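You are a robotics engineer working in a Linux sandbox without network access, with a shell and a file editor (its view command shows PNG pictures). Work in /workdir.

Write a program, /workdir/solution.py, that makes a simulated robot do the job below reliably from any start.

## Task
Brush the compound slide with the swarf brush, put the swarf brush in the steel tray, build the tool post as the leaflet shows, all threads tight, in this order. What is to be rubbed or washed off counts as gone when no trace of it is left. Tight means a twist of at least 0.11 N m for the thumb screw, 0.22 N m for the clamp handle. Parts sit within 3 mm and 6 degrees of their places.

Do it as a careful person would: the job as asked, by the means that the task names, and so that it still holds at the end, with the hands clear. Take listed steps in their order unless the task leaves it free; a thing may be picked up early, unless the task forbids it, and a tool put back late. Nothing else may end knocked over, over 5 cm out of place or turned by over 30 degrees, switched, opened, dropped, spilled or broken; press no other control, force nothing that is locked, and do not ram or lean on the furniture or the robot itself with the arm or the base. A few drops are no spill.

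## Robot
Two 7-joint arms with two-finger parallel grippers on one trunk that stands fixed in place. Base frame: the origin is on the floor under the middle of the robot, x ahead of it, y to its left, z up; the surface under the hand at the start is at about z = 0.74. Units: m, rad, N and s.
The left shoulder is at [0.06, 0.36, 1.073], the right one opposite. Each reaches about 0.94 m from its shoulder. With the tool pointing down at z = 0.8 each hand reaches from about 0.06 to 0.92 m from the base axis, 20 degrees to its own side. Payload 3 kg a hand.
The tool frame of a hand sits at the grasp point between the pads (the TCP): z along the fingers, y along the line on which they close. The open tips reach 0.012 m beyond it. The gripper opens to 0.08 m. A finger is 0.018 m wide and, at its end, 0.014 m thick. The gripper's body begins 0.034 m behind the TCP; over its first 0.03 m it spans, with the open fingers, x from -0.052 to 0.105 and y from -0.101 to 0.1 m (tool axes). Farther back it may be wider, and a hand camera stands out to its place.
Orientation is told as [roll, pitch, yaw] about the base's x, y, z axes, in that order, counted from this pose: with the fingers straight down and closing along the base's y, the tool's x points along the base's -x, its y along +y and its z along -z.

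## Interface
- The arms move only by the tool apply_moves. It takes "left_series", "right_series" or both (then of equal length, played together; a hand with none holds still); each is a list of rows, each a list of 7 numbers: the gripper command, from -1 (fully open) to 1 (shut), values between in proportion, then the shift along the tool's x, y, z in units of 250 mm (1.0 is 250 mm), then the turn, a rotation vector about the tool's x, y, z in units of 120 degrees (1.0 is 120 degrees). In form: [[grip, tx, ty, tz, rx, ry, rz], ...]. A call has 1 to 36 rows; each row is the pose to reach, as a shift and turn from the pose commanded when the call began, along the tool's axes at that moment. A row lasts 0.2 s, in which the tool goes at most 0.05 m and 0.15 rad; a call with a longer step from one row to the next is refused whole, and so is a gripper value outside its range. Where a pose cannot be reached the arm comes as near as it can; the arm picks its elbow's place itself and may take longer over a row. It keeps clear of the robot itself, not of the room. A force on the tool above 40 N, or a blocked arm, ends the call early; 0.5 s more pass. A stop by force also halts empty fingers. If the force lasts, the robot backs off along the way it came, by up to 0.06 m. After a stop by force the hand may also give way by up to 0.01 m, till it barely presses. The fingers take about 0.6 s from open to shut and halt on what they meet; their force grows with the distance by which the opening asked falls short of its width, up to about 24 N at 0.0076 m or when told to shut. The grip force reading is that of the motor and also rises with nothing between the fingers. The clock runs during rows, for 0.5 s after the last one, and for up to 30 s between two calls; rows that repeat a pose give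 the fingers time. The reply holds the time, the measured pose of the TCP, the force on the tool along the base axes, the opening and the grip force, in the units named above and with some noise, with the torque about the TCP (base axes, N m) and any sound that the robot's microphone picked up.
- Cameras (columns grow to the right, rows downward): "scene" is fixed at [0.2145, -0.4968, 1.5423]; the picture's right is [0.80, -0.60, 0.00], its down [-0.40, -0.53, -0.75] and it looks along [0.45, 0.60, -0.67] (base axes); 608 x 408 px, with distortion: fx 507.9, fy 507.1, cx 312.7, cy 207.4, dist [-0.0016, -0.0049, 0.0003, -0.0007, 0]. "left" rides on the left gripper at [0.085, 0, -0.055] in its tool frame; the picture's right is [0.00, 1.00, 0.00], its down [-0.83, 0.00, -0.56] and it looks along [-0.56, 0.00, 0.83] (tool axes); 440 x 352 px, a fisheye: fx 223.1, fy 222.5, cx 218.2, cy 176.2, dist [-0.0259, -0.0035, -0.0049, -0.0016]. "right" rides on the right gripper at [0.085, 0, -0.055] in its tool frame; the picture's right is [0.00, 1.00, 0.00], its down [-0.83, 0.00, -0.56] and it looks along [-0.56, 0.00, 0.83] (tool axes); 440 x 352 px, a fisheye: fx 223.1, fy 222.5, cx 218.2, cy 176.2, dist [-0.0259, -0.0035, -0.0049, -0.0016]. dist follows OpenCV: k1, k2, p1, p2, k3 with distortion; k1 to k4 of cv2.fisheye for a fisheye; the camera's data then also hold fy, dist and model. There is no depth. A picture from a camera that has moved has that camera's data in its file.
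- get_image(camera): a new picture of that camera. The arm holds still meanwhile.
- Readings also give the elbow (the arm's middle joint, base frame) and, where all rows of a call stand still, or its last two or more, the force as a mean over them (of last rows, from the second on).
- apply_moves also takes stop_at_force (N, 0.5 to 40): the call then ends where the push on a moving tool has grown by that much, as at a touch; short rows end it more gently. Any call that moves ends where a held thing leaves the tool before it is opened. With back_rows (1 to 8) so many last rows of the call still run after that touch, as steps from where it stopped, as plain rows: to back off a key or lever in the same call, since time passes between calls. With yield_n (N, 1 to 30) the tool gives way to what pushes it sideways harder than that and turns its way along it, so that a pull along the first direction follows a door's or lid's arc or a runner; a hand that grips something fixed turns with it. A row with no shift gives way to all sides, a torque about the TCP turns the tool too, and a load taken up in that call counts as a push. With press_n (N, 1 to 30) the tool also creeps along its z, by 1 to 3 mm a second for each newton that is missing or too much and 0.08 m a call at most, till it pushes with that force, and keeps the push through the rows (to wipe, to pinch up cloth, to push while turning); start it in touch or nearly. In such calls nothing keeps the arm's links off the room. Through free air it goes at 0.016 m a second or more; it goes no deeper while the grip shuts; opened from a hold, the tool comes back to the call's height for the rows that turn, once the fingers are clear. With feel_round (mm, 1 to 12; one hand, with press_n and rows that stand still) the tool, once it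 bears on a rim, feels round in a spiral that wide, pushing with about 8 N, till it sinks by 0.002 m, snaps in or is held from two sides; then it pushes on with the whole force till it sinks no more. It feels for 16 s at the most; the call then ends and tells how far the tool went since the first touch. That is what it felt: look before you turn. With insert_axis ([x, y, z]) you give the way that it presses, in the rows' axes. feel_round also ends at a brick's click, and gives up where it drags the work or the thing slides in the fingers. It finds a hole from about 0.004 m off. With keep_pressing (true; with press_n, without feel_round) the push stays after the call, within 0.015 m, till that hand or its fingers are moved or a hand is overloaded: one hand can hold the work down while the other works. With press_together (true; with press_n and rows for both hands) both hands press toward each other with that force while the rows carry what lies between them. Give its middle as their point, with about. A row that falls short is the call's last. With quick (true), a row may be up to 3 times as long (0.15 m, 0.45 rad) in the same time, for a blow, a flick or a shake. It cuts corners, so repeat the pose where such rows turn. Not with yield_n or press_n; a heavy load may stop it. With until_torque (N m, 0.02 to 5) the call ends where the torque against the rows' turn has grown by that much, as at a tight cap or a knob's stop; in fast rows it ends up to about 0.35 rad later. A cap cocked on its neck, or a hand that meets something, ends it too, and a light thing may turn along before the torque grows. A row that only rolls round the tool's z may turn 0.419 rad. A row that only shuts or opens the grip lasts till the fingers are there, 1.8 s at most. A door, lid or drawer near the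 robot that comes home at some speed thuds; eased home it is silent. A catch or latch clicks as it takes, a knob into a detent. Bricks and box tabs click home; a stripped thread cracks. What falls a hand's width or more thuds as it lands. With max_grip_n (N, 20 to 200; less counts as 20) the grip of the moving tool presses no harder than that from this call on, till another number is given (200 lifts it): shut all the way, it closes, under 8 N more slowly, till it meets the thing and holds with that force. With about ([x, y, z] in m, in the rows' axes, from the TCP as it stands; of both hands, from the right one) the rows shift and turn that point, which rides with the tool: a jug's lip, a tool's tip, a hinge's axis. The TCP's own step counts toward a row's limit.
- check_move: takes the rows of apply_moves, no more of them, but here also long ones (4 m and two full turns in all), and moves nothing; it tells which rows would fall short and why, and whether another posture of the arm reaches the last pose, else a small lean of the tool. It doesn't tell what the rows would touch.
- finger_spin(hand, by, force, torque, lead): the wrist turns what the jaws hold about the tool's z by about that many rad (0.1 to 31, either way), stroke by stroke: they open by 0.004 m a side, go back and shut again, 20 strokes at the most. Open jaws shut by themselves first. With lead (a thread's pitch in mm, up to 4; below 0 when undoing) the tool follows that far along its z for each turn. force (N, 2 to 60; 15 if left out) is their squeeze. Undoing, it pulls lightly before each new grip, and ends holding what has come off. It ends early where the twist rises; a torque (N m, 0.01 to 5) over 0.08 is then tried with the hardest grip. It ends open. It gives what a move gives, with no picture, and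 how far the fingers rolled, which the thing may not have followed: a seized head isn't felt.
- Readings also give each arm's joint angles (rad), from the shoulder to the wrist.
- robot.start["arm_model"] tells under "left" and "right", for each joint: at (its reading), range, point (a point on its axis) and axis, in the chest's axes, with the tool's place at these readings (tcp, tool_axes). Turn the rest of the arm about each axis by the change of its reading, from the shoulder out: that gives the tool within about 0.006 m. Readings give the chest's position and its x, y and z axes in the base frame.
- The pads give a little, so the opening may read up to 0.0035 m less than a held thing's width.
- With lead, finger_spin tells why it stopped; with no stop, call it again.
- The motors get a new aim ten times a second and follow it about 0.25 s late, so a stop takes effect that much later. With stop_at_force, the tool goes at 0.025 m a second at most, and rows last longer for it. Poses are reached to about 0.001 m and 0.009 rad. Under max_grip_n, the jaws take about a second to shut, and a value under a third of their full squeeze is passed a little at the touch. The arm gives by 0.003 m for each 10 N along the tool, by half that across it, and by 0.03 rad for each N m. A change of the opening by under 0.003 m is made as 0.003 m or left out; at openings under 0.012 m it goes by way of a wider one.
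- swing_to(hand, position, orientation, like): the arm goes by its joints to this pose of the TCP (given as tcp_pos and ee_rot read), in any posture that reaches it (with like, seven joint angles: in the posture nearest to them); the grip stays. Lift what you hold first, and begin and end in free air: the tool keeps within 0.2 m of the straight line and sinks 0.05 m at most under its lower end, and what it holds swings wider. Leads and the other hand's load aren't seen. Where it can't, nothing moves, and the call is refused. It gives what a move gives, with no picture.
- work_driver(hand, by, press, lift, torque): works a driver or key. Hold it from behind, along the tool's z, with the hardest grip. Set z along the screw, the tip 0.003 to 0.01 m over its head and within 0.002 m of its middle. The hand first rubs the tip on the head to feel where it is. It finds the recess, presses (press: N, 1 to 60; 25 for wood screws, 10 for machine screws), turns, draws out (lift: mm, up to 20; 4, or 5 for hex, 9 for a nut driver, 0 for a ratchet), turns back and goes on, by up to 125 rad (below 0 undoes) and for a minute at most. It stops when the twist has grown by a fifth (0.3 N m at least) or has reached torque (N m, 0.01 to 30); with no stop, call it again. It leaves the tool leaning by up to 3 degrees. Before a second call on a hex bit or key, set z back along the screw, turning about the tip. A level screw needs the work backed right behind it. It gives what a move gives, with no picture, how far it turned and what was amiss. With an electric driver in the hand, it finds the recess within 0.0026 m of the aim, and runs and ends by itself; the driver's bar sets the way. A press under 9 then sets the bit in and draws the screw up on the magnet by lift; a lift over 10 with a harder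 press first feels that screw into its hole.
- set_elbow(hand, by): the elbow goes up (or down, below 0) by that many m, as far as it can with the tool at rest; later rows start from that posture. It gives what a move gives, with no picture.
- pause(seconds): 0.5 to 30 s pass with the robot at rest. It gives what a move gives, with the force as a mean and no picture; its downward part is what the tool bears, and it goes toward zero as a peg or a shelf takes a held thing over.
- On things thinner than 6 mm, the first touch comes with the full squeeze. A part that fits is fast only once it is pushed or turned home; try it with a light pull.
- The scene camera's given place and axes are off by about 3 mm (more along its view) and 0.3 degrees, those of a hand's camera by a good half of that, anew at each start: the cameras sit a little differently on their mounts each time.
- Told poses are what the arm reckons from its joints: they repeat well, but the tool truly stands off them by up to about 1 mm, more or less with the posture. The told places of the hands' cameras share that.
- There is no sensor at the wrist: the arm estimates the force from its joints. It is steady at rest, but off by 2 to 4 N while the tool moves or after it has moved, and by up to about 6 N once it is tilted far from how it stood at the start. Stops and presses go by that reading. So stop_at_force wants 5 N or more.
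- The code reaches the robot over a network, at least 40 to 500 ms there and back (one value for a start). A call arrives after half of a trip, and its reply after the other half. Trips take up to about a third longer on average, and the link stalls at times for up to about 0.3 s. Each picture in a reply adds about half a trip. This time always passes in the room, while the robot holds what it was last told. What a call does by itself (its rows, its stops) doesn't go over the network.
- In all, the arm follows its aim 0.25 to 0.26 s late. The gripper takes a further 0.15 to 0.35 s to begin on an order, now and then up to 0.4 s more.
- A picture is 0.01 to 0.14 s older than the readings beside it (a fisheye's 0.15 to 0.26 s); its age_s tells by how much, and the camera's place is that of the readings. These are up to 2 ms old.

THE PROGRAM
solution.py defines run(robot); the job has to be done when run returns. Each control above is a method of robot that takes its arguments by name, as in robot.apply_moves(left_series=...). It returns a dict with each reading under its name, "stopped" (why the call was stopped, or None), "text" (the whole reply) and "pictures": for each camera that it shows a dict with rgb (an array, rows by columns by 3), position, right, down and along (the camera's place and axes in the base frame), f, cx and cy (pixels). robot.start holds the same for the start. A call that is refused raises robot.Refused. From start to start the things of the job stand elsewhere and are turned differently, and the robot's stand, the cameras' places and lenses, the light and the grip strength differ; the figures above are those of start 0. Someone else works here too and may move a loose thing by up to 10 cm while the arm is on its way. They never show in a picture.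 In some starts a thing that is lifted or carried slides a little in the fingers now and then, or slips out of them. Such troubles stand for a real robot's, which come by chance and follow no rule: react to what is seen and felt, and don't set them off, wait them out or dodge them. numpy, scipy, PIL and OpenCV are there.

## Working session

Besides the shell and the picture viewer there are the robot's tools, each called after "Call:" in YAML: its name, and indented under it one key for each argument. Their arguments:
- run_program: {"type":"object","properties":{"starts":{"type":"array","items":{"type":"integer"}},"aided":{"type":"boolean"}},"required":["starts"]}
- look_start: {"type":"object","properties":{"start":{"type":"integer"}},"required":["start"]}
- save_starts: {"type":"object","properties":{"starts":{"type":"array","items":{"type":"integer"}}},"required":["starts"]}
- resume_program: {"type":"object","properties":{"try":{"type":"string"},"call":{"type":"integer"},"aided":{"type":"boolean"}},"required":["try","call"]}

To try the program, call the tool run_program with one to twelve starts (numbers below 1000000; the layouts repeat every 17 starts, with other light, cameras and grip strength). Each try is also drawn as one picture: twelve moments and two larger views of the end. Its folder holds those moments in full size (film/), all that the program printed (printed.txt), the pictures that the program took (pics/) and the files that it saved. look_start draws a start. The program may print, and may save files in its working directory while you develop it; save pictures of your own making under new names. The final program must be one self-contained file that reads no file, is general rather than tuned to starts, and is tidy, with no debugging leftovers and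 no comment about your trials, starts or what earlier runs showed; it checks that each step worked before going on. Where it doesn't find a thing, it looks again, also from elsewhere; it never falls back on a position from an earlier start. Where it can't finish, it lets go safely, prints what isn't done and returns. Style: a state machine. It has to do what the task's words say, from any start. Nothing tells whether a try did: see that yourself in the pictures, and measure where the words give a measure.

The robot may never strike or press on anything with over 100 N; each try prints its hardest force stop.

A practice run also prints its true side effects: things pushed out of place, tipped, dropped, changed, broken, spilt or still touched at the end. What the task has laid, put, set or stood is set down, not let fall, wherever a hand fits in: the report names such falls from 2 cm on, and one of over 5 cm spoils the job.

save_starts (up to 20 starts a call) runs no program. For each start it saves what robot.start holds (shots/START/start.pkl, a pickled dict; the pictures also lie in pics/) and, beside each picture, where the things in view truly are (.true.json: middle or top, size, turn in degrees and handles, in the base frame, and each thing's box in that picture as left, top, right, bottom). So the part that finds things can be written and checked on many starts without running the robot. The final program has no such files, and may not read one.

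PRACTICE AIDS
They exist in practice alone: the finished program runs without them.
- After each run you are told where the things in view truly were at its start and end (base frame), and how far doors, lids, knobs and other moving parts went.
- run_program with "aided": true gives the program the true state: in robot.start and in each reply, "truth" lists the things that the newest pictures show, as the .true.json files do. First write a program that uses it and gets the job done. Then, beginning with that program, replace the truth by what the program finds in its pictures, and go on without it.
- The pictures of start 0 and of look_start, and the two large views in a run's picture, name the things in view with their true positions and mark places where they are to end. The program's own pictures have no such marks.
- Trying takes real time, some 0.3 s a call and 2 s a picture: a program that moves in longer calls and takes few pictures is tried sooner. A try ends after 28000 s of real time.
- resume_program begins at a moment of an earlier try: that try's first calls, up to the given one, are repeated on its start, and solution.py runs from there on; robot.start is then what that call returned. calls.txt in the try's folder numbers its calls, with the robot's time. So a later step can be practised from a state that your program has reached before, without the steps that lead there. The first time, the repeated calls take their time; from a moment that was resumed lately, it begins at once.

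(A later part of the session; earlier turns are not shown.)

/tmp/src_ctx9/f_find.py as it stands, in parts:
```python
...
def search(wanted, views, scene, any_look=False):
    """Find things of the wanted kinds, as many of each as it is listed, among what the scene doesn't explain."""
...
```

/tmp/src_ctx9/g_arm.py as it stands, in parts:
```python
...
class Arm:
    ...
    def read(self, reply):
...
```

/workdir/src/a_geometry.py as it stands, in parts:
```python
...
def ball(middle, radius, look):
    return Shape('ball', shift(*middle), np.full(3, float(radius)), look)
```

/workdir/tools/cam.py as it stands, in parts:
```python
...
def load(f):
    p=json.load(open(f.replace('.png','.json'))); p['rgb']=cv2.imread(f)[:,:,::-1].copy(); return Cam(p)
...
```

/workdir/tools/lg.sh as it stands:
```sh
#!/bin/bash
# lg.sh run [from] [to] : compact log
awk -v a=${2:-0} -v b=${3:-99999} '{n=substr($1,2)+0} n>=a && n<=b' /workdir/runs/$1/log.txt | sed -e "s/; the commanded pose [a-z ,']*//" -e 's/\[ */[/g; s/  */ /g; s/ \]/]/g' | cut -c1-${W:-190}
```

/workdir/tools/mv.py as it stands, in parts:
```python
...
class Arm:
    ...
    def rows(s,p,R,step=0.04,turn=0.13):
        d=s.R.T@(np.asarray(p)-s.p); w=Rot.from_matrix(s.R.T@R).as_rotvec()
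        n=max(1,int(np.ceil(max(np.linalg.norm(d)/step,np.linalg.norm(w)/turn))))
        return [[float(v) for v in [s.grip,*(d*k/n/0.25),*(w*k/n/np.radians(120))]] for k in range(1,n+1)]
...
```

```bash
cd /workdir; cat > tools/walk.py <<'EOF'
"""walk.py run... : true poses of the tools in the turret's frame, whenever they change"""
import sys, pickle, re, numpy as np
for run in sys.argv[1:]:
    states = [(int(m[1]), m[2]) for m in re.finditer(r'\[(\d+) \S+ ==== (.*?) real', open(f'/workdir/runs/{run}/log.txt').read())]
    f = open(f'/workdir/runs/{run}/views.pkl', 'rb'); last = None; print('==', run); rows = {}
    while True:
        try: v = pickle.load(f)
        except EOFError: break
        T = {x['name']: x for x in v['truth'] or []}
        if not all(k in T for k in ('tool turret', 'red turning tool', 'blue turning tool')) or T['blue turning tool']['centre'][2] != 0.798: continue
        t = T['tool turret']; out = []
        ref = T.get('compound slide', {'yaw': np.nan})['yaw']
        b = T['blue turning tool']; a0 = b['yaw'] + (t['yaw'] - b['yaw'] + 45) % 90 - 45; a = np.radians(a0 + 90)
        for k in ('red turning tool', 'blue turning tool'):
            d = (np.array(T[k]['centre']) - t['centre'])[:2] * 1000
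            out += [abs(d @ (np.cos(a), np.sin(a))) - 3, abs(d @ (-np.sin(a), np.cos(a))) - 22.5, (T[k]['yaw'] - t['yaw'] + 45) % 90 - 45]
        s = [s for s in states if s[0] < v['n']][-1]
        rows[s] = f"red along {out[0]:.1f} out {out[1]:.1f} yaw {out[2]:.0f} | blue {out[3]:.1f} {out[4]:.1f} {out[5]:.0f} | turret {(t['yaw'] - ref + 45) % 90 - 45:.0f}"
    for s, r in rows.items(): print(s[0], s[1][:22].ljust(22), r)
EOF
python3 tools/walk.py 034_start39 034_start65 034_start37
```

```text
== 034_start39
188 FIT blue tool          red along -1.0 out 0.5 yaw 0 | blue 0.0 -0.5 0 | turret 0
214 ALIGN blue tool        red along -1.0 out 0.5 yaw 0 | blue 0.0 -0.5 0 | turret 0
221 FIT thumb screw        red along -1.0 out 0.5 yaw 0 | blue 0.0 -0.5 0 | turret 0
250 SURVEY thumb screw     red along -1.0 out 0.5 yaw 0 | blue 0.0 -0.5 0 | turret 0
280 FIT thumb screw        red along -0.6 out 0.5 yaw 0 | blue 0.4 0.4 0 | turret 1
304 SCREW_IN thumb screw   red along -0.2 out 0.7 yaw -1 | blue -0.2 -0.3 -1 | turret -3
347 ALIGN red tool         red along -0.2 out 0.7 yaw -1 | blue -0.2 -0.3 -1 | turret -3
354 FIT thumb screw        red along -0.6 out 0.7 yaw 0 | blue 0.5 -0.2 0 | turret -4
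388 SCREW_IN thumb screw   red along -0.1 out 3.0 yaw -3 | blue 0.4 -0.9 0 | turret -7
439 FIT thumb screw        red along -0.1 out 3.0 yaw -2 | blue 0.4 -0.9 0 | turret -7
461 SCREW_IN thumb screw   red along -0.1 out 3.0 yaw -3 | blue 0.4 -0.9 0 | turret -7
511 FIT thumb screw        red along -0.1 out 3.0 yaw -2 | blue 0.4 -0.9 0 | turret -7
536 SCREW_IN thumb screw   red along 0.9 out 3.2 yaw -3 | blue 0.4 -0.9 0 | turret -7
581 ALIGN blue tool        red along 0.9 out 3.2 yaw -3 | blue 0.4 -0.9 0 | turret -7
588 TIGHTEN thumb screw    red along 1.0 out 2.2 yaw -3 | blue 0.4 -0.9 -1 | turret -7
602 ALIGN red tool         red along 0.2 out 2.8 yaw -3 | blue 0.5 -0.2 0 | turret -4
649 SURVEY red tool        red along 0.1 out 2.6 yaw -3 | blue 0.2 -0.4 0 | turret -2
683 ALIGN red tool         red along 0.1 out 2.6 yaw -3 | blue 0.2 -0.4 0 | turret -2
691 TIGHTEN thumb screw    red along -0.1 out 3.0 yaw -3 | blue 0.4 -0.9 0 | turret -7
715 TIGHTEN thumb screw    red along 0.0 out 2.1 yaw -3 | blue 0.4 -0.9 0 | turret -7
728 TIGHTEN thumb screw    red along 0.0 out 2.1 yaw -3 | blue 0.4 -0.9 -1 | turret -7
751 ALIGN tool turret      red along 0.0 out 2.5 yaw -3 | blue 0.0 -0.5 -1 | turret 0
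773 FIT thrust washer      red along 0.0 out 2.5 yaw -3 | blue 0.0 -0.5 -1 | turret 0
801 FIT spacing collar     red along 0.0 out 2.5 yaw -3 | blue 0.0 -0.5 -1 | turret 0
815 SURVEY spacing collar  red along 0.0 out 2.5 yaw -3 | blue 0.0 -0.5 -1 | turret 0
849 FIT spacing collar     red along 0.0 out 2.5 yaw -3 | blue 0.0 -0.5 -1 | turret 0
875 FIT clamp handle       red along 0.0 out 2.5 yaw -3 | blue 0.0 -0.5 -1 | turret 0
900 CLAMP clamp handle     red along 1.0 out 2.5 yaw -3 | blue 0.0 -0.5 0 | turret 0
1018 INSPECT                red along 1.0 out 2.5 yaw -3 | blue 0.0 -0.5 0 | turret 0
== 034_start65
342 FIT blue tool          red along 0.0 out -0.5 yaw 0 | blue 1.0 0.5 0 | turret 0
365 ALIGN blue tool        red along 0.0 out -0.5 yaw 0 | blue 1.0 0.5 0 | turret 0
372 FIT thumb screw        red along 0.0 out -0.5 yaw 0 | blue 1.0 0.5 0 | turret 0
401 SURVEY thumb screw     red along 0.0 out -0.5 yaw 0 | blue 1.0 0.5 0 | turret 0
433 FIT thumb screw        red along 0.0 out -0.5 yaw 0 | blue 1.0 0.5 0 | turret 0
457 SCREW_IN thumb screw   red along 0.8 out 0.7 yaw 0 | blue -0.2 -0.3 0 | turret -3
499 ALIGN red tool         red along 0.8 out 0.7 yaw 0 | blue -0.2 -0.3 0 | turret -3
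506 FIT thumb screw        red along -0.2 out 0.7 yaw 0 | blue -0.2 -0.3 0 | turret -3
549 SCREW_IN thumb screw   red along 0.3 out 0.1 yaw 0 | blue 0.3 0.1 0 | turret -7
591 FIT thumb screw        red along 0.3 out 0.1 yaw 0 | blue 0.3 0.1 0 | turret -7
634 SCREW_IN thumb screw   red along 0.3 out 0.1 yaw 0 | blue 1.3 0.2 0 | turret -7
676 FIT thumb screw        red along -0.7 out -0.1 yaw 0 | blue 1.3 0.2 0 | turret -7
708 SCREW_IN thumb screw   red along 0.3 out 0.1 yaw 0 | blue 0.3 0.1 0 | turret -7
758 ALIGN blue tool        red along 0.3 out 0.1 yaw 0 | blue 0.3 0.1 0 | turret -7
765 TIGHTEN thumb screw    red along 0.7 out 0.0 yaw -1 | blue 0.7 0.0 -1 | turret -6
781 ALIGN red tool         red along 0.7 out 0.0 yaw -1 | blue 0.7 0.0 -1 | turret -6
788 TIGHTEN thumb screw    red along 0.3 out 0.1 yaw 0 | blue 0.3 0.1 0 | turret -7
811 TIGHTEN thumb screw    red along 0.3 out 0.1 yaw 0 | blue 0.3 0.1 0 | turret -7
824 TIGHTEN thumb screw    red along 0.3 out 0.1 yaw -1 | blue 0.3 0.1 -1 | turret -7
847 ALIGN tool turret      red along 0.0 out 0.5 yaw -1 | blue 1.0 -0.5 -1 | turret 0
869 FIT thrust washer      red along 0.0 out 0.5 yaw -1 | blue 1.0 -0.5 -1 | turret 0
891 FIT spacing collar     red along 0.0 out -0.5 yaw -1 | blue 1.0 0.5 -1 | turret 0
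946 FIT clamp handle       red along 0.0 out -0.5 yaw -1 | blue 1.0 0.5 -1 | turret 0
962 SURVEY clamp handle    red along 0.0 out -0.5 yaw -1 | blue 1.0 0.5 -1 | turret 0
992 FIT clamp handle       red along 0.0 out 0.5 yaw -1 | blue 1.0 -0.5 -1 | turret 0
1017 CLAMP clamp handle     red along 0.0 out -0.5 yaw 0 | blue 1.0 0.5 -1 | turret 0
1137 INSPECT                red along 0.0 out -0.5 yaw 0 | blue 1.0 0.5 -1 | turret 0
== 034_start37
176 FIT blue tool          red along 0.0 out 0.5 yaw 0 | blue -1.0 -0.5 0 | turret 0
200 ALIGN blue tool        red along 0.0 out 0.5 yaw 0 | blue -1.0 -0.5 0 | turret 0
207 FIT thumb screw        red along -1.0 out 0.5 yaw 0 | blue 0.0 -0.5 0 | turret 0
230 SCREW_IN thumb screw   red along -0.8 out 2.7 yaw 1 | blue -0.5 -1.3 0 | turret -4
272 ALIGN red tool         red along 0.4 out 0.8 yaw 0 | blue -0.5 -1.3 0 | turret -4
295 FIT thumb screw        red along 0.4 out 0.8 yaw 0 | blue -0.5 -1.3 0 | turret -4
324 SURVEY thumb screw     red along 0.4 out 0.8 yaw 0 | blue -0.5 -1.3 0 | turret -4
354 FIT thumb screw        red along -0.6 out 0.7 yaw 0 | blue -0.5 -0.3 0 | turret -4
399 SCREW_IN thumb screw   red along 0.7 out 0.0 yaw -1 | blue -1.3 -0.2 0 | turret -6
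441 FIT thumb screw        red along 0.7 out 0.0 yaw -1 | blue -1.3 -0.2 0 | turret -6
460 SURVEY thumb screw     red along 0.7 out 0.0 yaw -1 | blue -1.3 -0.2 0 | turret -6
492 SECURE thumb screw     red along 0.7 out 0.0 yaw -1 | blue -1.3 -0.2 0 | turret -6
515 FIT thumb screw        red along 0.7 out 0.0 yaw -1 | blue -1.3 -0.2 0 | turret -6
545 SCREW_IN thumb screw   red along 0.3 out 0.1 yaw -1 | blue -0.7 -0.1 0 | turret -7
587 FIT thumb screw        red along -0.7 out -0.1 yaw -1 | blue -0.7 -0.1 0 | turret -7
609 SCREW_IN thumb screw   red along 0.3 out 0.1 yaw -1 | blue -0.7 -0.1 0 | turret -7
651 ALIGN blue tool        red along 0.3 out 0.1 yaw -1 | blue -0.7 -0.1 0 | turret -7
658 TIGHTEN thumb screw    red along 0.3 out 0.1 yaw -1 | blue -0.7 -0.1 0 | turret -7
671 ALIGN red tool         red along 0.3 out 0.1 yaw -1 | blue -0.7 -0.1 0 | turret -7
678 TIGHTEN thumb screw    red along -0.7 out -0.1 yaw -1 | blue -0.6 -1.0 0 | turret -7
701 TIGHTEN thumb screw    red along 0.3 out 0.1 yaw -1 | blue -0.7 -0.1 0 | turret -7
714 TIGHTEN thumb screw    red along -0.7 out -0.1 yaw -1 | blue -0.7 -0.1 0 | turret -7
737 ALIGN tool turret      red along -0.4 out -0.5 yaw -1 | blue -0.4 -0.5 0 | turret -1
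759 FIT thrust washer      red along -0.4 out -0.5 yaw -1 | blue -0.4 -0.5 0 | turret -1
781 FIT spacing collar     red along -0.4 out -0.5 yaw -1 | blue -0.4 -0.5 0 | turret -1
803 FIT clamp handle       red along -0.4 out -0.5 yaw -1 | blue -0.4 -0.5 0 | turret -1
827 CLAMP clamp handle     red along 0.6 out 0.6 yaw -1 | blue -1.4 -0.5 0 | turret -1
934 INSPECT                red along 0.6 out 0.6 yaw -1 | blue -1.4 -0.5 0 | turret -1
```

```bash
cd /workdir
for r in 65 39 37; do echo == $r; n=$(grep "==== FIT clamp" runs/034_start$r/log.txt | tail -1 | sed 's/\[//; s/ .*//'); W=150 tools/lg.sh 034_start$r $n | grep "stroke\|truth clamp\|pulled\|====" | sed 's/err.*yaw/yaw/; s/force \[.*\]//; s/opening.*//' | cut -d' ' -f3- | paste - - - | cut -c1-200; done
```

```text
== 65
truth clamp handle yaw 0/-1.0 z 0.77 	==== FIT clamp handle real 3493s	truth clamp handle yaw -1/-1.0 z 0.77 
truth clamp handle yaw 74/74.0 z 0.892 	stroke 0.6 75 75.17 torque [0.61 0.06 0.04]  	pulled True 5.0 [-0.5 -1.1 -4.4]
truth clamp handle yaw -1/-1.0 z 0.875 	==== CLAMP clamp handle real 3581s	plan stroke left 2.92 tilt 0.07 run 180 
stroke 0.22 180 180.21 torque [0.27 0. 0.19]  	truth clamp handle yaw 179/179.0 z 0.874 	plan stroke left 0.92 tilt 0.09 run 180 
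stroke 0.22 180 180.09 torque [0.25 -0.03 0.2]  	truth clamp handle yaw -1/-1.0 z 0.873 	plan stroke left 0.92 tilt 0.1 run 180 
stroke 0.22 180 180.09 torque [0.18 0.06 0.1]  	truth clamp handle yaw 179/179.0 z 0.872 	plan stroke left 0.92 tilt 0.11 run 180 
stroke 0.22 180 180.09 torque [0.14 0. 0.12]  	truth clamp handle yaw -1/-1.0 z 0.871 	plan stroke left 0.92 tilt 0.13 run 180 
stroke 0.22 180 179.86 torque [0.01 -0.04 0.07]  	truth clamp handle yaw 179/179.0 z 0.87 	plan stroke left 0.92 tilt 0.14 run 180 
stroke 0.22 180 41.6 torque [0.12 0.12 0.]  STOP	truth clamp handle yaw 137/137.0 z 0.87 	plan stroke left 1.16 tilt 0.14 run 180 
stroke 0.22 180 180.21 torque [0.22 0.04 0.07]  	truth clamp handle yaw -42/-43.0 z 0.869 	plan stroke left 1.16 tilt 0.14 run 180 
stroke 0.22 180 180.26 torque [0.46 -0.11 0.18]  	truth clamp handle yaw 137/137.0 z 0.868 	plan stroke left 1.16 tilt 0.15 run 180 
stroke 0.22 180 108.58 torque [0.03 -0.07 0.06]  STOP	stroke 0.6 10 9.63 torque [0.12 -0.06 0.14]  	truth clamp handle yaw 41/41.0 z 0.868 
plan stroke left 0.92 tilt 0.16 run 180 	stroke 0.22 180 0.57 torque [0.28 0.05 0.07]  STOP	stroke 0.6 10 9.74 torque [0.08 -0.02 0.25]  
truth clamp handle yaw 41/40.0 z 0.868 	==== INSPECT real 4135s	==== FINISH real 4149s
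== 39
==== FIT clamp handle real 3312s	truth clamp handle yaw 0/0.0 z 0.778 	truth clamp handle yaw 74/74.0 z 0.893 
stroke 0.6 75 75.26 torque [-0.08 0.22 0.05]  	pulled True 5.0 [1.9 1.2 0.]	truth clamp handle yaw -1/-1.0 z 0.875 
==== CLAMP clamp handle real 3405s	plan stroke left 2.92 tilt 0.01 run 180 	stroke 0.22 180 180.09 torque [-0.08 0.01 0.12]  
truth clamp handle yaw 178/179.0 z 0.874 	plan stroke left 0.92 tilt 0.01 run 180 	stroke 0.22 180 179.86 torque [-0.03 0.3 -0.16]  
truth clamp handle yaw -1/-1.0 z 0.873 	plan stroke left 0.92 tilt 0.02 run 180 	stroke 0.22 180 179.98 torque [-0.05 0.14 -0.06]  
truth clamp handle yaw 178/179.0 z 0.872 	plan stroke left 0.92 tilt 0.03 run 180 	stroke 0.22 180 59.01 torque [-0.03 0.23 -0.12]  STOP
truth clamp handle yaw 120/120.0 z 0.872 	plan stroke left 1.5 tilt 0.03 run 180 	stroke 0.22 180 179.98 torque [-0.01 0.17 -0.01]  
truth clamp handle yaw -60/-60.0 z 0.871 	plan stroke left 1.5 tilt 11.98 run 180 	stroke 0.22 180 180.09 torque [0.01 0.15 -0.21]  
truth clamp handle yaw 120/120.0 z 0.87 	plan stroke left 1.48 tilt 0.03 run 180 	stroke 0.22 180 180.21 torque [0.14 0.3 -0.15]  
truth clamp handle yaw -61/-60.0 z 0.869 	plan stroke left 1.51 tilt 4.97 run 180 	stroke 0.22 180 180.11 torque [0.14 0.25 -0.1]  
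truth clamp handle yaw 120/120.0 z 0.868 	plan stroke left 1.49 tilt 0.03 run 180 	stroke 0.22 180 67.04 torque [-0.09 0.08 -0.04]  STOP
stroke 0.6 10 9.57 torque [0.06 0.09 0.23]  	truth clamp handle yaw 44/43.0 z 0.868 	plan stroke left 0.92 tilt 0.04 run 180 
stroke 0.22 180 3.27 torque [0.09 0.27 -0.15]  STOP	stroke 0.6 10 9.51 torque [0.21 0.44 0.31]  	truth clamp handle yaw 37/34.0 z 0.868 
==== INSPECT real 3997s	==== FINISH real 4011s	
== 37
==== FIT clamp handle real 3382s	truth clamp handle yaw -0/0.0 z 0.778 	truth clamp handle yaw 134/135.0 z 0.891 
stroke 0.6 180 179.56 torque [-0.09 -0.09 0.24]  	pulled True 5.0 [-3.1 0.7 -1.9]	truth clamp handle yaw -43/-44.0 z 0.874 
==== CLAMP clamp handle real 3488s	plan stroke right 1.1 tilt 0.05 run 180 	stroke 0.22 180 179.97 torque [0. -0.34 0.14]  
truth clamp handle yaw 136/136.0 z 0.873 	plan stroke right 1.12 tilt 0.05 run 180 	stroke 0.22 180 180.31 torque [-0.06 -0.33 0.18]  
truth clamp handle yaw -43/-44.0 z 0.872 	plan stroke right 1.1 tilt 0.05 run 180 	stroke 0.22 180 179.91 torque [-0.01 -0.05 0.15]  
truth clamp handle yaw 136/136.0 z 0.872 	plan stroke right 1.13 tilt 0.05 run 180 	stroke 0.22 180 180.02 torque [0.26 -0.25 0.12]  
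truth clamp handle yaw -43/-44.0 z 0.871 	plan stroke right 1.12 tilt 0.06 run 180 	stroke 0.22 180 179.91 torque [-0.15 -0.35 0.27]  
truth clamp handle yaw 136/136.0 z 0.87 	plan stroke right 1.08 tilt 0.07 run 180 	stroke 0.22 180 180.31 torque [-0.3 -0.24 0.19]  
truth clamp handle yaw -43/-44.0 z 0.869 	plan stroke right 1.11 tilt 0.08 run 180 	stroke 0.22 180 179.91 torque [0.11 -0.24 0.26]  
truth clamp handle yaw 136/136.0 z 0.868 	plan stroke right 1.09 tilt 0.09 run 180 	stroke 0.22 180 32.2 torque [-0.23 -0.13 0.07]  STOP
stroke 0.6 10 9.34 torque [-0.06 -0.31 0.42]  	truth clamp handle yaw 99/97.0 z 0.868 	plan stroke right 1.32 tilt 0.09 run 180 
stroke 0.22 180 1.6 torque [-0.01 -0.2 0.1]  STOP	stroke 0.6 10 9.05 torque [-0.06 -0.03 0.67]  	truth clamp handle yaw 97/92.0 z 0.868 
==== INSPECT real 3999s	==== FINISH real 4016s	
```

```bash
cd /workdir
W=200 tools/lg.sh 034_start57 526 660 | grep -v "truth [rbtcs][elorpw][dulamh]\|lag\|confirm [rbtcs][elorpw][dulamh]\|stroke 0.6\|grip thumb screw 1.\.. \["
```

```text
[526 1228s] confirm tool turret 0.58 0.16 [-0.44 0.08 -0. 0. -0. -2.53]
[526 1228s] truth tool turret err [-0.8 -1.2 -0.] tilt 0/0 yaw 28/118.0 z 0.802 
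[526 1228s] seat thumb screw 0.71 0.58 [-0.04 -0.05 0.44 0.09 -0.15 -0.]
[526 1228s] truth thumb screw err [-1.1 -0.7 0.1] tilt 0/0 yaw 28/122.0 z 0.825 
[526 1228s] REL 1 screw_in 4.0 turret 118.0
[526 1228s] ==== FIT thumb screw real 2176s
[526 1228s] pick thumb screw left cost 5.12 at pick 1.16 flaw 2.53 arrival 1.34 tilt 29.71 grasp [-9.46 0. 7.39] [0.79 0. -0.62] 18.0 31.1
[533 1243s] confirm thumb screw 0.7 0.72 [-1.65 -0.02 -0. 0.02 -0.1 -1.43]
[533 1243s] truth thumb screw err [-1.5 -1.4 -0.1] tilt 80/80 yaw -104/10.0 z 0.747 
[533 1243s] pick thumb screw left cost 4.78 at pick 1.44 flaw 2.34 arrival 1.0 tilt 36.34 grasp [-8.49 0. 8.49] [0.71 0. -0.71] 18.0 31.1
[537 1252s] reached [-0.48 -0.22 0.24]
[538 1253s] grip thumb screw 16.1 for 18.0 [-0.5 -1.9 1.5]
[539 1255s] drop goal 1.11 [864.61 121.49 844.66] tilt 45.0 run 0 lift 0
[540 1256s] !! stopped in row 6 (left hand): the held thing left the tool6 (left hand): the held thing left the tool; the commanded pose is now the measured one
[540 1256s] SETBACK the left arm was held up: stopped in row 6 (left hand): the held thing left the tool
[540 1256s] ==== RECOVER thumb screw real 2203s
[541 1258s] !! None heard: thud, thud, thud, thud
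[542 1260s] ==== SURVEY thumb screw real 2206s
[560 1298s] elbow [1.69 0.71 -2.23 2.29 0.56 1.37 -0.81] [-0.33 -0.39 -0. 2.32 -0. 1.21 -0.33]
[561 1304s] swung [-0.31 -0.39 -0.02 2.32 -0.01 1.21 -0.33] 0.64
[571 1324s] elbow [-0.08 0.79 0.67 1.44 -0.72 0.91 -2.35] [0.42 0.66 0. 1.47 -0.15 0.77 -2.63]
[572 1326s] swung [0.39 0.66 0.03 1.47 -0.17 0.78 -2.62] 0.54
[576 1331s] confirm thrust washer 0.8 0.58 [0.28 0.04 0. 0. 0. -0.]
[576 1331s] truth thrust washer err [0.3 -0.5 -0.3] tilt 0/0 yaw -113/-90.0 z 0.764 
[576 1331s] confirm thumb screw 0.31 -0.18 [-4.13 -0.75 -0.24 2.09 -0.23 -7.68]
[576 1331s] truth thumb screw err [-104.6 -39.5 102.1] tilt 82/0 yaw -31/-161.0 z 0.776 
[576 1331s] confirm thumb screw 0.71 0.42 [-0.59 0.07 -0. -0. 0. -0.06]
[576 1331s] truth thumb screw err [-1.4 -0.8 0.1] tilt 0/0 yaw 15/-161.0 z 0.776 
[576 1331s] found 15 missing []
[576 1331s] ==== FIT thumb screw real 2273s
[576 1331s] pick thumb screw left cost 3.08 at pick 2.7 flaw 0.18 arrival 0.2 tilt 20.0 grasp [0. 0. 0.] [-0.34 0. -0.94] 18.0 23.3
[585 1359s] confirm thumb screw 0.69 0.05 [0.43 -0.17 0. -0. -0. -0.35]
[585 1359s] truth thumb screw err [-0.9 -1. 0.1] tilt 0/0 yaw 15/-161.0 z 0.776 
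[585 1359s] pick thumb screw left cost 3.08 at pick 2.7 flaw 0.18 arrival 0.2 tilt 20.0 grasp [0. 0. 0.] [-0.34 0. -0.94] 18.0 23.3
[589 1368s] reached [0.27 0.12 0.15]
[590 1369s] grip thumb screw 16.8 for 18.0 [-1. -0.3 1.5]
[591 1372s] drop goal 0.44 [863.76 120.68 844.65] tilt 19.98 run 0 lift 0
[593 1378s] hold thumb screw kept 0.22 slid 0.23 [-0.04 -0.23 1.97] opening 16.8
[593 1378s] truth thumb screw err [-0.3 -0.8 -0.8] tilt 0/1 yaw -167/64.0 z 0.858 
[593 1378s] confirm tool turret 0.66 0.34 [0.46 0.26 -0. -0. 0. -0.49]
[593 1378s] truth tool turret err [-1.2 -1.8 -0.] tilt 0/0 yaw 27/118.0 z 0.802 
[595 1384s] sank stopped in row 14 [0.36 -0.65 13.87] [0. 0.2 1.9] 16.8
[595 1384s] drop goal 0.22 [864.14 120.68 844.65] tilt 19.98 run 0 lift 0
[597 1386s] hold thumb screw kept 0.15 slid 0.15 [-0.08 -0.3 2.17] opening 16.8
[597 1386s] truth thumb screw err [-0.1 -1. -0.7] tilt 0/1 yaw -168/63.0 z 0.858 
[597 1386s] confirm tool turret 0.66 0.34 [0.12 -0.04 -0. -0. 0. 0.3]
[597 1386s] truth tool turret err [-1.1 -1.8 -0.] tilt 0/0 yaw 28/118.0 z 0.802 
[599 1393s] sank stopped in row 14 [0.7 0.4 12.87] [-0.9 0.3 -0.4] 16.8
[600 1395s] peck [-0.62 0.04 -1.9] [-0.3 0.3 0.3] None
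[601 1399s] sank stopped in row 17 [-0.02 0.34 -0.23] [0.1 0.7 1.] 16.8
[602 1399s] hold thumb screw kept 0.19 slid 0.25 [0.49 -0.68 4.74] opening 16.8
[602 1399s] truth thumb screw err [-0.6 -1.6 -0.6] tilt 0/0 yaw -167/64.0 z 0.83 
[606 1405s] seat thumb screw 0.62 0.53 [0.17 0.15 -0.99 -0.08 0.01 -0.]
[606 1405s] truth thumb screw err [-1.5 -2.1 -1.3] tilt 0/0 yaw 28/64.0 z 0.83 
[606 1405s] REL 2 fit 306.0 turret 118.0
[606 1405s] ==== SCREW_IN thumb screw real 2389s
[606 1405s] plan stroke left 2.46 tilt 29.97 run 90 opening 27.2 [-1.5 0. 2.6] 180.0
[611 1420s] reached [0.29 -0.63 0.59]
[648 1556s] elbow [-0.21 1.01 0.69 1.16 -0.2 0.77 -0.85] [0.22 0.88 -0. 1.15 0.54 0.83 -1.18]
[649 1558s] swung [0.2 0.88 0.03 1.15 0.51 0.82 -1.17] 0.35
[651 1560s] confirm tool turret 0.56 0.28 [1.06 -0.44 0. 0. 0. 0.1]
[651 1560s] truth tool turret err [-1. -0.2 -0.] tilt 0/0 yaw 28/118.0 z 0.802 
[651 1560s] seat thumb screw 0.65 -0.0 [-0.11 -0.05 0.36 0.08 0.1 0.]
[651 1560s] truth thumb screw err [-0.8 -0.6 0.] tilt 0/0 yaw 28/37.0 z 0.825 
[651 1560s] REL 2 screw_in 279.0 turret 118.0
[651 1560s] ==== FIT thumb screw real 2845s
[651 1560s] pick thumb screw left cost 0.0 at pick 0.0 flaw 0.0 arrival 0.0 tilt 0.02 grasp [-0. 0. 3.] [0. 0. -1.] 18.0 31.1
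[658 1572s] confirm thumb screw 0.21 -0.64 [-1.85 -1.94 -0.44 4.24 -6.63 0.95]
[658 1572s] truth thumb screw err [-168.3 33.4 -49.2] tilt 8/0 yaw 1/122.0 z 0.825 
[658 1572s] SETBACK the thumb screw is no longer where it was
[658 1572s] ==== RECOVER thumb screw real 2856s
[660 1577s] ==== SURVEY thumb screw real 2859s
```

```bash
cd /workdir; for x in "37 441 459" "65 268 286" "65 946 961" "65 118 141" "37 295 323" "39 221 249" "57 250 274" "65 372 400" "39 801 814"; do set -- $x; echo "== $x"; W=200 tools/lg.sh 034_start$1 $2 $3 | grep -v "lag\|!!"; done
```

```text
== 37 441 459
[441 1118s] confirm tool turret 0.68 0.37 [0.28 0.18 -0. 0. 0. -2.82]
[441 1118s] truth tool turret err [-0.8 -0.2 -0.] tilt 0/0 yaw 83/84.0 z 0.802 
[441 1118s] seat thumb screw 0.53 0.08 [0.08 -0.02 0.76 -0.2 -0.05 -0.]
[441 1118s] truth thumb screw err [-1. -0.2 0.4] tilt 0/0 yaw 83/-105.0 z 0.825 
[441 1118s] REL 1 screw_in 171.0 turret 84.0
[441 1118s] ==== FIT thumb screw real 1777s
[441 1118s] pick thumb screw right cost 6.61 at pick 5.06 flaw 0.23 arrival 1.3 tilt 35.26 grasp [-7.42 0. 3.18] [0.71 0. -0.71] 18.0 38.6
[445 1151s] elbow [0.88 0.92 -0.83 1.52 0.04 0.74 -1.76] [0.26 0.73 0. 1.47 -0.78 0.9 -1.34]
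[446 1153s] swung [0.26 0.73 -0. 1.47 -0.77 0.9 -1.34] 0.64
[450 1158s] confirm thumb screw 0.72 0.75 [0.19 -0.71 0. 0. -0.01 -0.36]
[450 1158s] truth thumb screw err [0.1 -0.1 -0.1] tilt 80/80 yaw 158/-24.0 z 0.762 
[450 1158s] pick thumb screw right cost 6.71 at pick 4.76 flaw 0.93 arrival 1.0 tilt 35.26 grasp [-8.49 0. 4.24] [0.71 0. -0.71] 18.0 46.1
[454 1170s] reached [-0.21 0.01 0.06]
[455 1172s] grip thumb screw 19.0 for 18.0 [-1.2 -0.4 -1.2]
[457 1176s] drop stop 5.72 [712.4 -346.81 790.32] tilt 44.99 run 0 lift 0
[458 1177s] SETBACK the right arm was held up: stopped in row 4 (right hand): the held thing left the tool
[458 1177s] ==== RECOVER thumb screw real 1857s
== 65 268 286
[270 610s] seat tool turret 0.86 0.48 [0.19 0.34 -0.23 -0.15 0.19 -0.29]
[270 610s] truth tool turret err [0.5 0.7 -0.3] tilt 0/0 yaw 90/-90.0 z 0.802 
[270 610s] ==== FIT red tool real 827s
[270 610s] pick red tool right cost 0.77 at pick 0.07 flaw 0.08 arrival 0.55 tilt 11.93 grasp [44.56 0. 7.34] [-0.21 0. -0.98] 12.0 25.1
[278 627s] confirm red tool 0.74 0.68 [-0.01 -0.21 -0.22 0.03 0.13 -0.24]
[278 627s] truth red tool err [-0.1 0.4 -0.6] tilt 0/0 yaw 180/90.0 z 0.768 
[278 627s] pick red tool right cost 0.7 at pick 0.07 flaw 0.08 arrival 0.55 tilt 11.8 grasp [44.56 0. 7.34] [-0.21 0. -0.98] 12.0 25.1
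[282 635s] reached [-0.42 -0.11 0.11]
[283 636s] grip red tool 11.8 for 12.0 [0.2 -1. -0.2]
[284 638s] drop goal 0.55 [770.48 113.19 797.95] tilt 11.99 run 0 lift 0
[285 640s] SETBACK the right arm was held up: stopped in row 3 (right hand): the held thing left the tool
[285 640s] ==== RECOVER red tool real 859s
== 65 946 961
[946 2062s] seat spacing collar 0.74 0.28 [-0.08 -0.1 -0.81 0.08 -0.15 -0.]
[946 2062s] truth spacing collar err [-0.2 0.1 -0.9] tilt 0/0 yaw 90/56.0 z 0.834 
[946 2062s] ==== FIT clamp handle real 3387s
[946 2062s] pick clamp handle right cost 3.39 at pick 0.2 flaw 0.11 arrival 3.0 tilt 20.2 grasp [-5.25 0. 13.34] [0.5 0. -0.87] 28.0 41.1
[954 2092s] confirm clamp handle 0.63 0.64 [0.27 0.01 0.11 0.11 0.38 0.36]
[954 2092s] truth clamp handle err [0.8 0.4 0.1] tilt 10/10 yaw 0/0.0 z 0.778 
[954 2092s] pick clamp handle right cost 3.32 at pick 0.19 flaw 0.11 arrival 3.0 tilt 19.83 grasp [-5.25 0. 13.34] [0.5 0. -0.87] 28.0 41.1
[958 2100s] reached [-0.26 0.14 0.27]
[959 2102s] grip clamp handle 26.6 for 28.0 [-1.7 -2.4 0.6]
[960 2103s] SETBACK the right arm was held up: stopped in row 6 (right hand): the held thing left the tool
[960 2103s] ==== RECOVER clamp handle real 3437s
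== 65 118 141
[121 282s] confirm index pin 0.69 0.36 [-0.33 -0.33 -0. -0.07 -0.06 0.01]
[121 282s] truth index pin err [-0.4 0.9 0.4] tilt 0/0 yaw -30/-86.0 z 0.765 
[121 282s] pick index pin left cost 3.64 at pick 0.0 flaw 1.71 arrival 1.93 tilt 0.0 grasp [-0. 0. 15.5] [0. 0. -1.] 8.0 21.1
[125 290s] reached [0.19 -0.04 0.13]
[126 292s] grip index pin 7.0 for 8.0 [0.2 -0.2 0.5]
[127 293s] drop goal 1.95 [789.24 116.05 778.96] tilt 0.05 run 0 lift 0
[129 297s] hold index pin kept 0.27 slid 0.37 [-0.37 -0.52 -0.04] opening 7.0
[129 297s] truth index pin err [-0.1 0.9 -0.1] tilt 0/0 yaw -45/-101.0 z 0.862 
[129 297s] confirm compound slide 0.8 0.86 [0.12 -0.2 -0. 0. 0. -0.21]
[129 297s] truth compound slide err [0.1 0.8 0.2] tilt 0/0 yaw 90/-90.0 z 0.803 
[131 303s] sank stopped in row 13 [0.26 -0.05 12.19] [0.4 -0.8 1.2] 7.0
[131 303s] drop goal 1.92 [789.29 115.78 778.96] tilt 0.06 run 0 lift 0
[133 305s] hold index pin kept -0.0 slid 0.28 [-10.01 -4.05 -42.08] SLID opening 7.0
[133 305s] truth index pin err [12.8 -12. 8.] tilt 42/0 yaw -46/-102.0 z 0.815 
[133 305s] confirm compound slide 0.77 0.79 [0.03 0.12 -0. -0. 0. 0.01]
[133 305s] truth compound slide err [0.2 1. 0.2] tilt 0/0 yaw 90/-90.0 z 0.803 
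[133 305s] drop stop 7.57 [659.96 -39.77 765.39] tilt 42.12 run 0 lift 0
[135 311s] hold index pin kept 0.32 slid 0.44 [-0.31 -0.63 0.12] opening 7.0
[135 311s] truth index pin err [0.7 0.4 0.6] tilt 42/42 yaw -120/176.0 z 0.793 
[135 311s] drop goal 1.95 [789.33 115.9 778.95] tilt 0.05 run 0 lift 0
[137 316s] hold index pin kept -0.0 slid 0.26 [-10.09 -4.31 -36.49] SLID opening 7.0
[137 316s] truth index pin err [11.5 -11.7 7.2] tilt 37/0 yaw -45/-102.0 z 0.815 
[137 316s] confirm compound slide 0.78 0.79 [0.24 -0.01 -0. -0. 0. -0.02]
[137 316s] truth compound slide err [0.4 1. 0.2] tilt 0/0 yaw 90/-90.0 z 0.803 
[137 316s] drop stop 7.35 [659.96 -39.77 765.39] tilt 36.52 run 0 lift 0
[139 327s] sank free [0.22 0.92 -3.74] [1.3 1.5 3.6] 7.0
[140 327s] hold index pin kept 0.33 slid 0.41 [0.22 0.4 -1.33] opening 7.0
[140 327s] truth index pin err [-0. 0.4 0.6] tilt 36/41 yaw -120/178.0 z 0.766 
[140 327s] SETBACK the index pin has given way in the fingers
[140 327s] ==== RECOVER index pin real 473s
== 37 295 323
[295 760s] confirm tool turret 0.7 0.33 [0.04 0.2 -0.01 -0. -0. 0.08]
[295 760s] truth tool turret err [-0.4 -0.2 -0.] tilt 0/0 yaw 86/86.0 z 0.802 
[295 760s] seat red tool 0.71 0.47 [-0.41 -0.05 -0.22 0. 0.11 -0.24]
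[295 760s] truth red tool err [-0.5 0.6 -0.2] tilt 0/0 yaw 176/86.0 z 0.798 
[295 760s] ==== FIT thumb screw real 1183s
[295 760s] pick thumb screw right cost 8.45 at pick 5.68 flaw 2.27 arrival 0.44 tilt 50.36 grasp [-8.6 0. 8.89] [0.5 0. -0.87] 18.0 42.2
[302 798s] confirm thumb screw 0.73 0.73 [0.25 1.3 -0. -0.09 -0. -1.64]
[302 798s] truth thumb screw err [-0.9 0.1 -0.] tilt 80/80 yaw -135/-49.0 z 0.762 
[302 798s] pick thumb screw right cost 8.39 at pick 5.67 flaw 2.27 arrival 0.44 tilt 50.35 grasp [-8.6 0. 8.89] [0.5 0. -0.87] 18.0 42.2
[306 808s] reached [-0.29 0.04 -0.16]
[307 810s] grip thumb screw 18.5 for 18.0 [-5.3 -1. -1.5]
[309 814s] drop stop 5.05 [712.37 -262.81 790.38] tilt 29.95 run 0 lift 0
[311 820s] hold thumb screw kept -0.16 slid -0.15 [0.44 0.17 1.97] opening 18.5
[311 820s] truth thumb screw err [-5.1 8.4 -4.7] tilt 0/37 yaw 30/-154.0 z 0.794 
[313 827s] sank free [0.47 0.03 -6.01] [-1.8 1.6 -0.9] 18.2
[315 831s] pick thumb screw right cost 0.03 at pick 0.01 flaw 0.0 arrival 0.01 tilt 5.01 grasp [0.26 0. 2.99] [-0.09 0. -1.] 18.0 31.1
[322 843s] confirm thumb screw 0.26 -0.25 [-2.17 -1.79 0.12 -0.04 -0.08 0.1]
[322 843s] truth thumb screw err [-5.8 4.4 13.5] tilt 0/80 yaw 30/-150.0 z 0.762 
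[322 843s] SETBACK the thumb screw is no longer where it was
[322 843s] ==== RECOVER thumb screw real 1291s
== 39 221 249
[221 540s] confirm tool turret 0.7 0.3 [-0.01 -0.45 -0. -0. -0. -0.25]
[221 540s] truth tool turret err [-0.1 -1.4 -0.] tilt 0/0 yaw 90/-90.0 z 0.802 
[221 540s] seat blue tool 0.69 0.5 [0.32 -0.51 0.06 0. -0.22 0.08]
[221 540s] truth blue tool err [0.2 -1.4 0.] tilt 0/0 yaw 0/-90.0 z 0.798 
[221 540s] ==== FIT thumb screw real 761s
[221 540s] pick thumb screw right cost 11.82 at pick 0.4 flaw 4.25 arrival inf tilt 14.4 grasp [-18.25 -1.05 0.] [1. 0.09 -0.] 12.0 25.1
[229 561s] confirm thumb screw 0.63 0.73 [0.03 0.43 0. -0. -0. 0.05]
[229 561s] truth thumb screw err [0.5 0.1 0.] tilt 80/80 yaw 81/-146.0 z 0.747 
[229 561s] pick thumb screw right cost 11.82 at pick 0.4 flaw 4.25 arrival inf tilt 14.4 grasp [-18.25 -1.05 0.] [1. 0.09 -0.] 12.0 25.1
[233 569s] reached [0.21 0.2 -0.38]
[234 571s] grip thumb screw 10.6 for 12.0 [0.8 0. 3.2]
[235 573s] drop stop 7.24 [712.71 -197.67 764.92] tilt 11.0 run 0 lift 0
[237 577s] hold thumb screw kept 0.42 slid 0.48 [-0.13 -0.56 -0.4] opening 10.6
[237 577s] truth thumb screw err [-0.5 -0.4 0.1] tilt 80/81 yaw 148/-9.0 z 0.776 
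[239 583s] sank stopped in row 17 [0.4 -0.04 -0.09] [0.6 -1.9 2.1] 10.6
[241 586s] pick thumb screw right cost 2.53 at pick 0.36 flaw 0.17 arrival 1.78 tilt 20.22 grasp [6.5 0. 3.75] [-0.87 0. -0.5] 18.0 31.1
[248 599s] confirm thumb screw 0.37 0.14 [3.24 3.85 -0.32 0.11 -0.05 -0.3]
[248 599s] truth thumb screw err [-1.3 -3.3 0.] tilt 80/80 yaw 149/45.0 z 0.762 
[248 599s] SETBACK the thumb screw is no longer where it was
[248 599s] ==== RECOVER thumb screw real 823s
== 57 250 274
[251 591s] slid in None [0.8 0.03 -0.28] [0.8 2. -0.5]
[252 594s] sank stopped in row 11 [1.2 0.22 -0.88] [-0.4 0.5 -0.3] 11.5
[256 599s] seat blue tool 0.82 0.79 [0.4 0.45 -0.12 -0.16 -0.11 0.2]
[256 599s] truth blue tool err [-0.9 -1. -0.1] tilt 0/0 yaw -55/-145.0 z 0.798 
[256 599s] ==== ALIGN blue tool real 844s
[263 611s] confirm tool turret 0.71 0.22 [-0.06 -0.15 -0.01 -0.01 -0.01 0.88]
[263 611s] truth tool turret err [-0.6 -0.8 -0.] tilt 0/0 yaw 35/125.0 z 0.802 
[263 611s] seat blue tool 0.77 0.45 [0.7 -0.16 -0.41 0.05 -0.02 -0.05]
[263 611s] truth blue tool err [-0.8 -1.4 -0.4] tilt 0/0 yaw -55/-145.0 z 0.798 
[263 611s] ==== FIT thumb screw real 855s
[263 611s] pick thumb screw right cost 7.49 at pick 0.33 flaw 0.29 arrival inf tilt 8.72 grasp [-8.69 0. 2.33] [0.97 0. -0.26] 18.0 31.1
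[266 623s] elbow [1.94 0.55 -2.4 2.31 0.38 1.28 -0.66] [-0.33 -0.39 -0. 2.32 0. 1.21 -0.33]
[267 628s] swung [-0.3 -0.39 -0.02 2.32 -0.01 1.21 -0.33] 0.3
[273 638s] confirm thumb screw 0.44 -0.05 [-0.6 -1.33 0.01 2.55 -6.59 -14.36]
[273 638s] truth thumb screw err [2.6 -4.1 -1.8] tilt 73/80 yaw 34/129.0 z 0.762 
[273 638s] SETBACK the thumb screw is no longer where it was
[273 638s] ==== RECOVER thumb screw real 880s
== 65 372 400
[372 803s] confirm tool turret 0.79 0.28 [-0.1 0.32 0. 0. -0. -0.16]
[372 803s] truth tool turret err [0.1 0.7 -0.] tilt 0/0 yaw 90/-90.0 z 0.802 
[372 803s] seat blue tool 0.8 0.52 [0.49 -0.15 0.23 0. -0.36 0.27]
[372 803s] truth blue tool err [-0.2 0.1 0.2] tilt 0/0 yaw -0/-90.0 z 0.798 
[372 803s] ==== FIT thumb screw real 1042s
[372 803s] pick thumb screw left cost 6.12 at pick 4.82 flaw 0.23 arrival 1.0 tilt 35.24 grasp [-7.42 0. 3.18] [0.71 0. -0.71] 18.0 46.1
[379 838s] confirm thumb screw 0.75 0.73 [0.23 -0.05 0. -0.01 0.01 -0.42]
[379 838s] truth thumb screw err [-0.3 0.3 0.] tilt 80/80 yaw 152/12.0 z 0.762 
[379 838s] pick thumb screw left cost 6.07 at pick 4.83 flaw 0.23 arrival 1.0 tilt 35.24 grasp [-7.42 0. 3.18] [0.71 0. -0.71] 18.0 46.1
[383 848s] reached [0.03 0.49 0.02]
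[384 850s] grip thumb screw 19.2 for 18.0 [0. -0.8 -0.8]
[386 853s] drop stop 7.25 [712.99 -112.2 790.25] tilt 44.92 run 0 lift 0
[388 861s] hold thumb screw kept -0.09 slid -0.06 [1.11 1.14 2.91] opening 19.2
[388 861s] truth thumb screw err [3.7 6.5 -2.] tilt 0/31 yaw -30/164.0 z 0.792 
[390 868s] sank free [1.26 -0.25 -2.51] [0.3 -0.8 2.8] 19.2
[392 870s] pick thumb screw left cost 0.16 at pick 0.07 flaw 0.0 arrival 0.07 tilt 11.93 grasp [-0.62 0. 2.93] [0.21 0. -0.98] 18.0 31.1
[399 880s] confirm thumb screw 0.3 -0.41 [-0.04 0. 0.26 -0.07 -0.06 -0.01]
[399 880s] truth thumb screw err [2.9 4.8 13.5] tilt 0/80 yaw -30/153.0 z 0.762 
[399 880s] SETBACK the thumb screw is no longer where it was
[399 880s] ==== RECOVER thumb screw real 1142s
== 39 801 814
[801 1864s] seat thrust washer 0.8 0.67 [-0.06 0.02 -0.32 0.08 -0.21 -0.]
[801 1864s] truth thrust washer err [0.1 -0.5 -0.3] tilt 0/0 yaw 89/-103.0 z 0.825 
[801 1864s] ==== FIT spacing collar real 3156s
[801 1864s] pick spacing collar left cost 0.73 at pick 0.0 flaw 0.38 arrival 0.3 tilt 0.0 grasp [-0. 0. 8.5] [0. 0. -1.] 24.0 37.1
[808 1875s] confirm spacing collar 0.64 0.49 [-0.49 0.05 0. 0. -0. 0.02]
[808 1875s] truth spacing collar err [-0.8 -0.4 -0.2] tilt 0/0 yaw 107/6.0 z 0.762 
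[808 1875s] pick spacing collar left cost 0.68 at pick 0.0 flaw 0.38 arrival 0.3 tilt 0.0 grasp [-0. 0. 8.5] [0. 0. -1.] 24.0 37.1
[812 1884s] reached [-0.25 0.01 -0.69]
[813 1885s] grip spacing collar 0.0 for 24.0 [2.4 -0.1 -0.2]
[813 1885s] SETBACK the spacing collar is not between the fingers as meant
[813 1885s] ==== RECOVER spacing collar real 3175s
```

```bash
cd /workdir; python3 - <<'EOF'
import pickle,glob,re
f=open('runs/034_start57/views.pkl','rb')
while True:
    try: v=pickle.load(f)
    except EOFError: break
    if v['n'] in (533,) or 540<v['n']<552: print(v['n'],[(x['centre'],x['tilt']) for x in v['truth'] if x['name']=='thumb screw'])
# all drops so far
for l in sorted(glob.glob('runs/0[23]*/log.txt')):
    L=open(l).read().split('\n'); n=sum(' for ' in x and '] grip' in x for x in L)
    out=[]
    for i,x in enumerate(L):
        if 'SETBACK' in x and ('left the tool' in x or 'slipped' in x):
            g=[y for y in L[:i] if '] grip' in y and ' for ' in y][-1]; p=[y for y in L[:i] if '] pick' in y][-1]
            m=re.search(r'flaw (\S+)',p)
            out.append(f"{x.split(']')[0]} {re.search('row .',x) and re.search('row [0-9]+',x)[0]} <- {g.split(' [')[0]} flaw {m and m[1]}")
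    if n>3: print(l,n,'grips', sum('SLID' in x for x in L),'slid'); [print('    ',o) for o in out]
EOF
```

```text
533 [([0.558, 0.098, 0.747], 80), ([0.826, 0.101, 0.825], 0), ([0.844, 0.162, 0.825], 0), ([0.659, 0.135, 0.776], 0)]
545 [([0.323, -0.744, 0.007], 80), ([0.826, 0.101, 0.825], 0), ([0.844, 0.162, 0.825], 0), ([0.659, 0.135, 0.776], 0)]
547 [([0.323, -0.744, 0.007], 80), ([0.826, 0.101, 0.825], 0), ([0.844, 0.162, 0.825], 0), ([0.659, 0.135, 0.776], 0)]
549 [([0.323, -0.744, 0.007], 80), ([0.826, 0.101, 0.825], 0), ([0.844, 0.162, 0.825], 0), ([0.659, 0.135, 0.776], 0)]
runs/020_start0/log.txt 5 grips 0 slid
runs/023_start0/log.txt 6 grips 0 slid
runs/023_start1/log.txt 42 grips 0 slid
     [274 621s row 6 <- [273 620s] grip blue tool 11.7 for 12.0 flaw 0.03
runs/023_start3/log.txt 13 grips 0 slid
runs/027_start0/log.txt 129 grips 3 slid
     [1200 2674s row 2 <- [1197 2669s] grip clamp handle 27.1 for 27.0 flaw 0.09
runs/027_start3/log.txt 40 grips 1 slid
     [536 1264s row 6 <- [532 1257s] grip thumb screw 16.6 for 18.0 flaw 0.3
runs/027_start5/log.txt 131 grips 3 slid
runs/028_start0/log.txt 10 grips 1 slid
runs/028_start10/log.txt 13 grips 6 slid
     [287 628s row 7 <- [285 624s] grip thumb screw 16.8 for 18.0 flaw 0.17
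runs/028_start12/log.txt 7 grips 0 slid
runs/028_start5/log.txt 12 grips 0 slid
runs/031_start34/log.txt 20 grips 8 slid
runs/031_start35/log.txt 18 grips 1 slid
runs/031_start36/log.txt 18 grips 7 slid
runs/031_start38/log.txt 20 grips 4 slid
     [411 885s row 6 <- [409 882s] grip thumb screw 19.0 for 18.0 flaw 1.72
     [532 1204s row 17 <- [530 1198s] grip thumb screw 41.5 for 44.0 flaw 5.49
     [583 1306s row 5 <- [582 1304s] grip thumb screw 16.8 for 18.0 flaw 1.03
     [721 1628s row 5 <- [719 1624s] grip thrust washer 24.8 for 26.0 flaw 2.23
runs/032_start40/log.txt 21 grips 2 slid
     [438 1077s row 4 <- [436 1074s] grip thumb screw 16.7 for 18.0 flaw 0.17
     [869 2175s row 6 <- [868 2173s] grip clamp handle 25.9 for 28.0 flaw 0.47
     [1103 2809s row 7 <- [1102 2807s] grip clamp handle 27.0 for 28.0 flaw 0.13
runs/032_start41/log.txt 20 grips 7 slid
runs/032_start42/log.txt 14 grips 0 slid
runs/032_start45/log.txt 14 grips 4 slid
runs/032_start46/log.txt 14 grips 0 slid
runs/032_start47/log.txt 17 grips 7 slid
     [85 212s row 6 <- [84 210s] grip index pin 6.6 for 8.0 flaw 1.71
     [194 445s row 3 <- [192 442s] grip tool turret 57.3 for 58.0 flaw 0.08
runs/032_start48/log.txt 21 grips 2 slid
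runs/032_start49/log.txt 20 grips 19 slid
     [367 890s row 3 <- [306 746s] grip thumb screw 16.8 for 18.0 flaw 0.15
     [953 2372s row 11 <- [951 2367s] grip spacing collar 23.0 for 24.0 flaw 0.4
runs/034_start37/log.txt 17 grips 1 slid
     [458 1177s row 4 <- [455 1172s] grip thumb screw 19.0 for 18.0 flaw 0.93
runs/034_start39/log.txt 16 grips 3 slid
runs/034_start57/log.txt 13 grips 0 slid
     [540 1256s row 6 <- [538 1253s] grip thumb screw 16.1 for 18.0 flaw 2.34
runs/034_start65/log.txt 22 grips 4 slid
     [285 640s row 3 <- [283 636s] grip red tool 11.8 for 12.0 flaw 0.08
     [960 2103s row 6 <- [959 2102s] grip clamp handle 26.6 for 28.0 flaw 0.11
```

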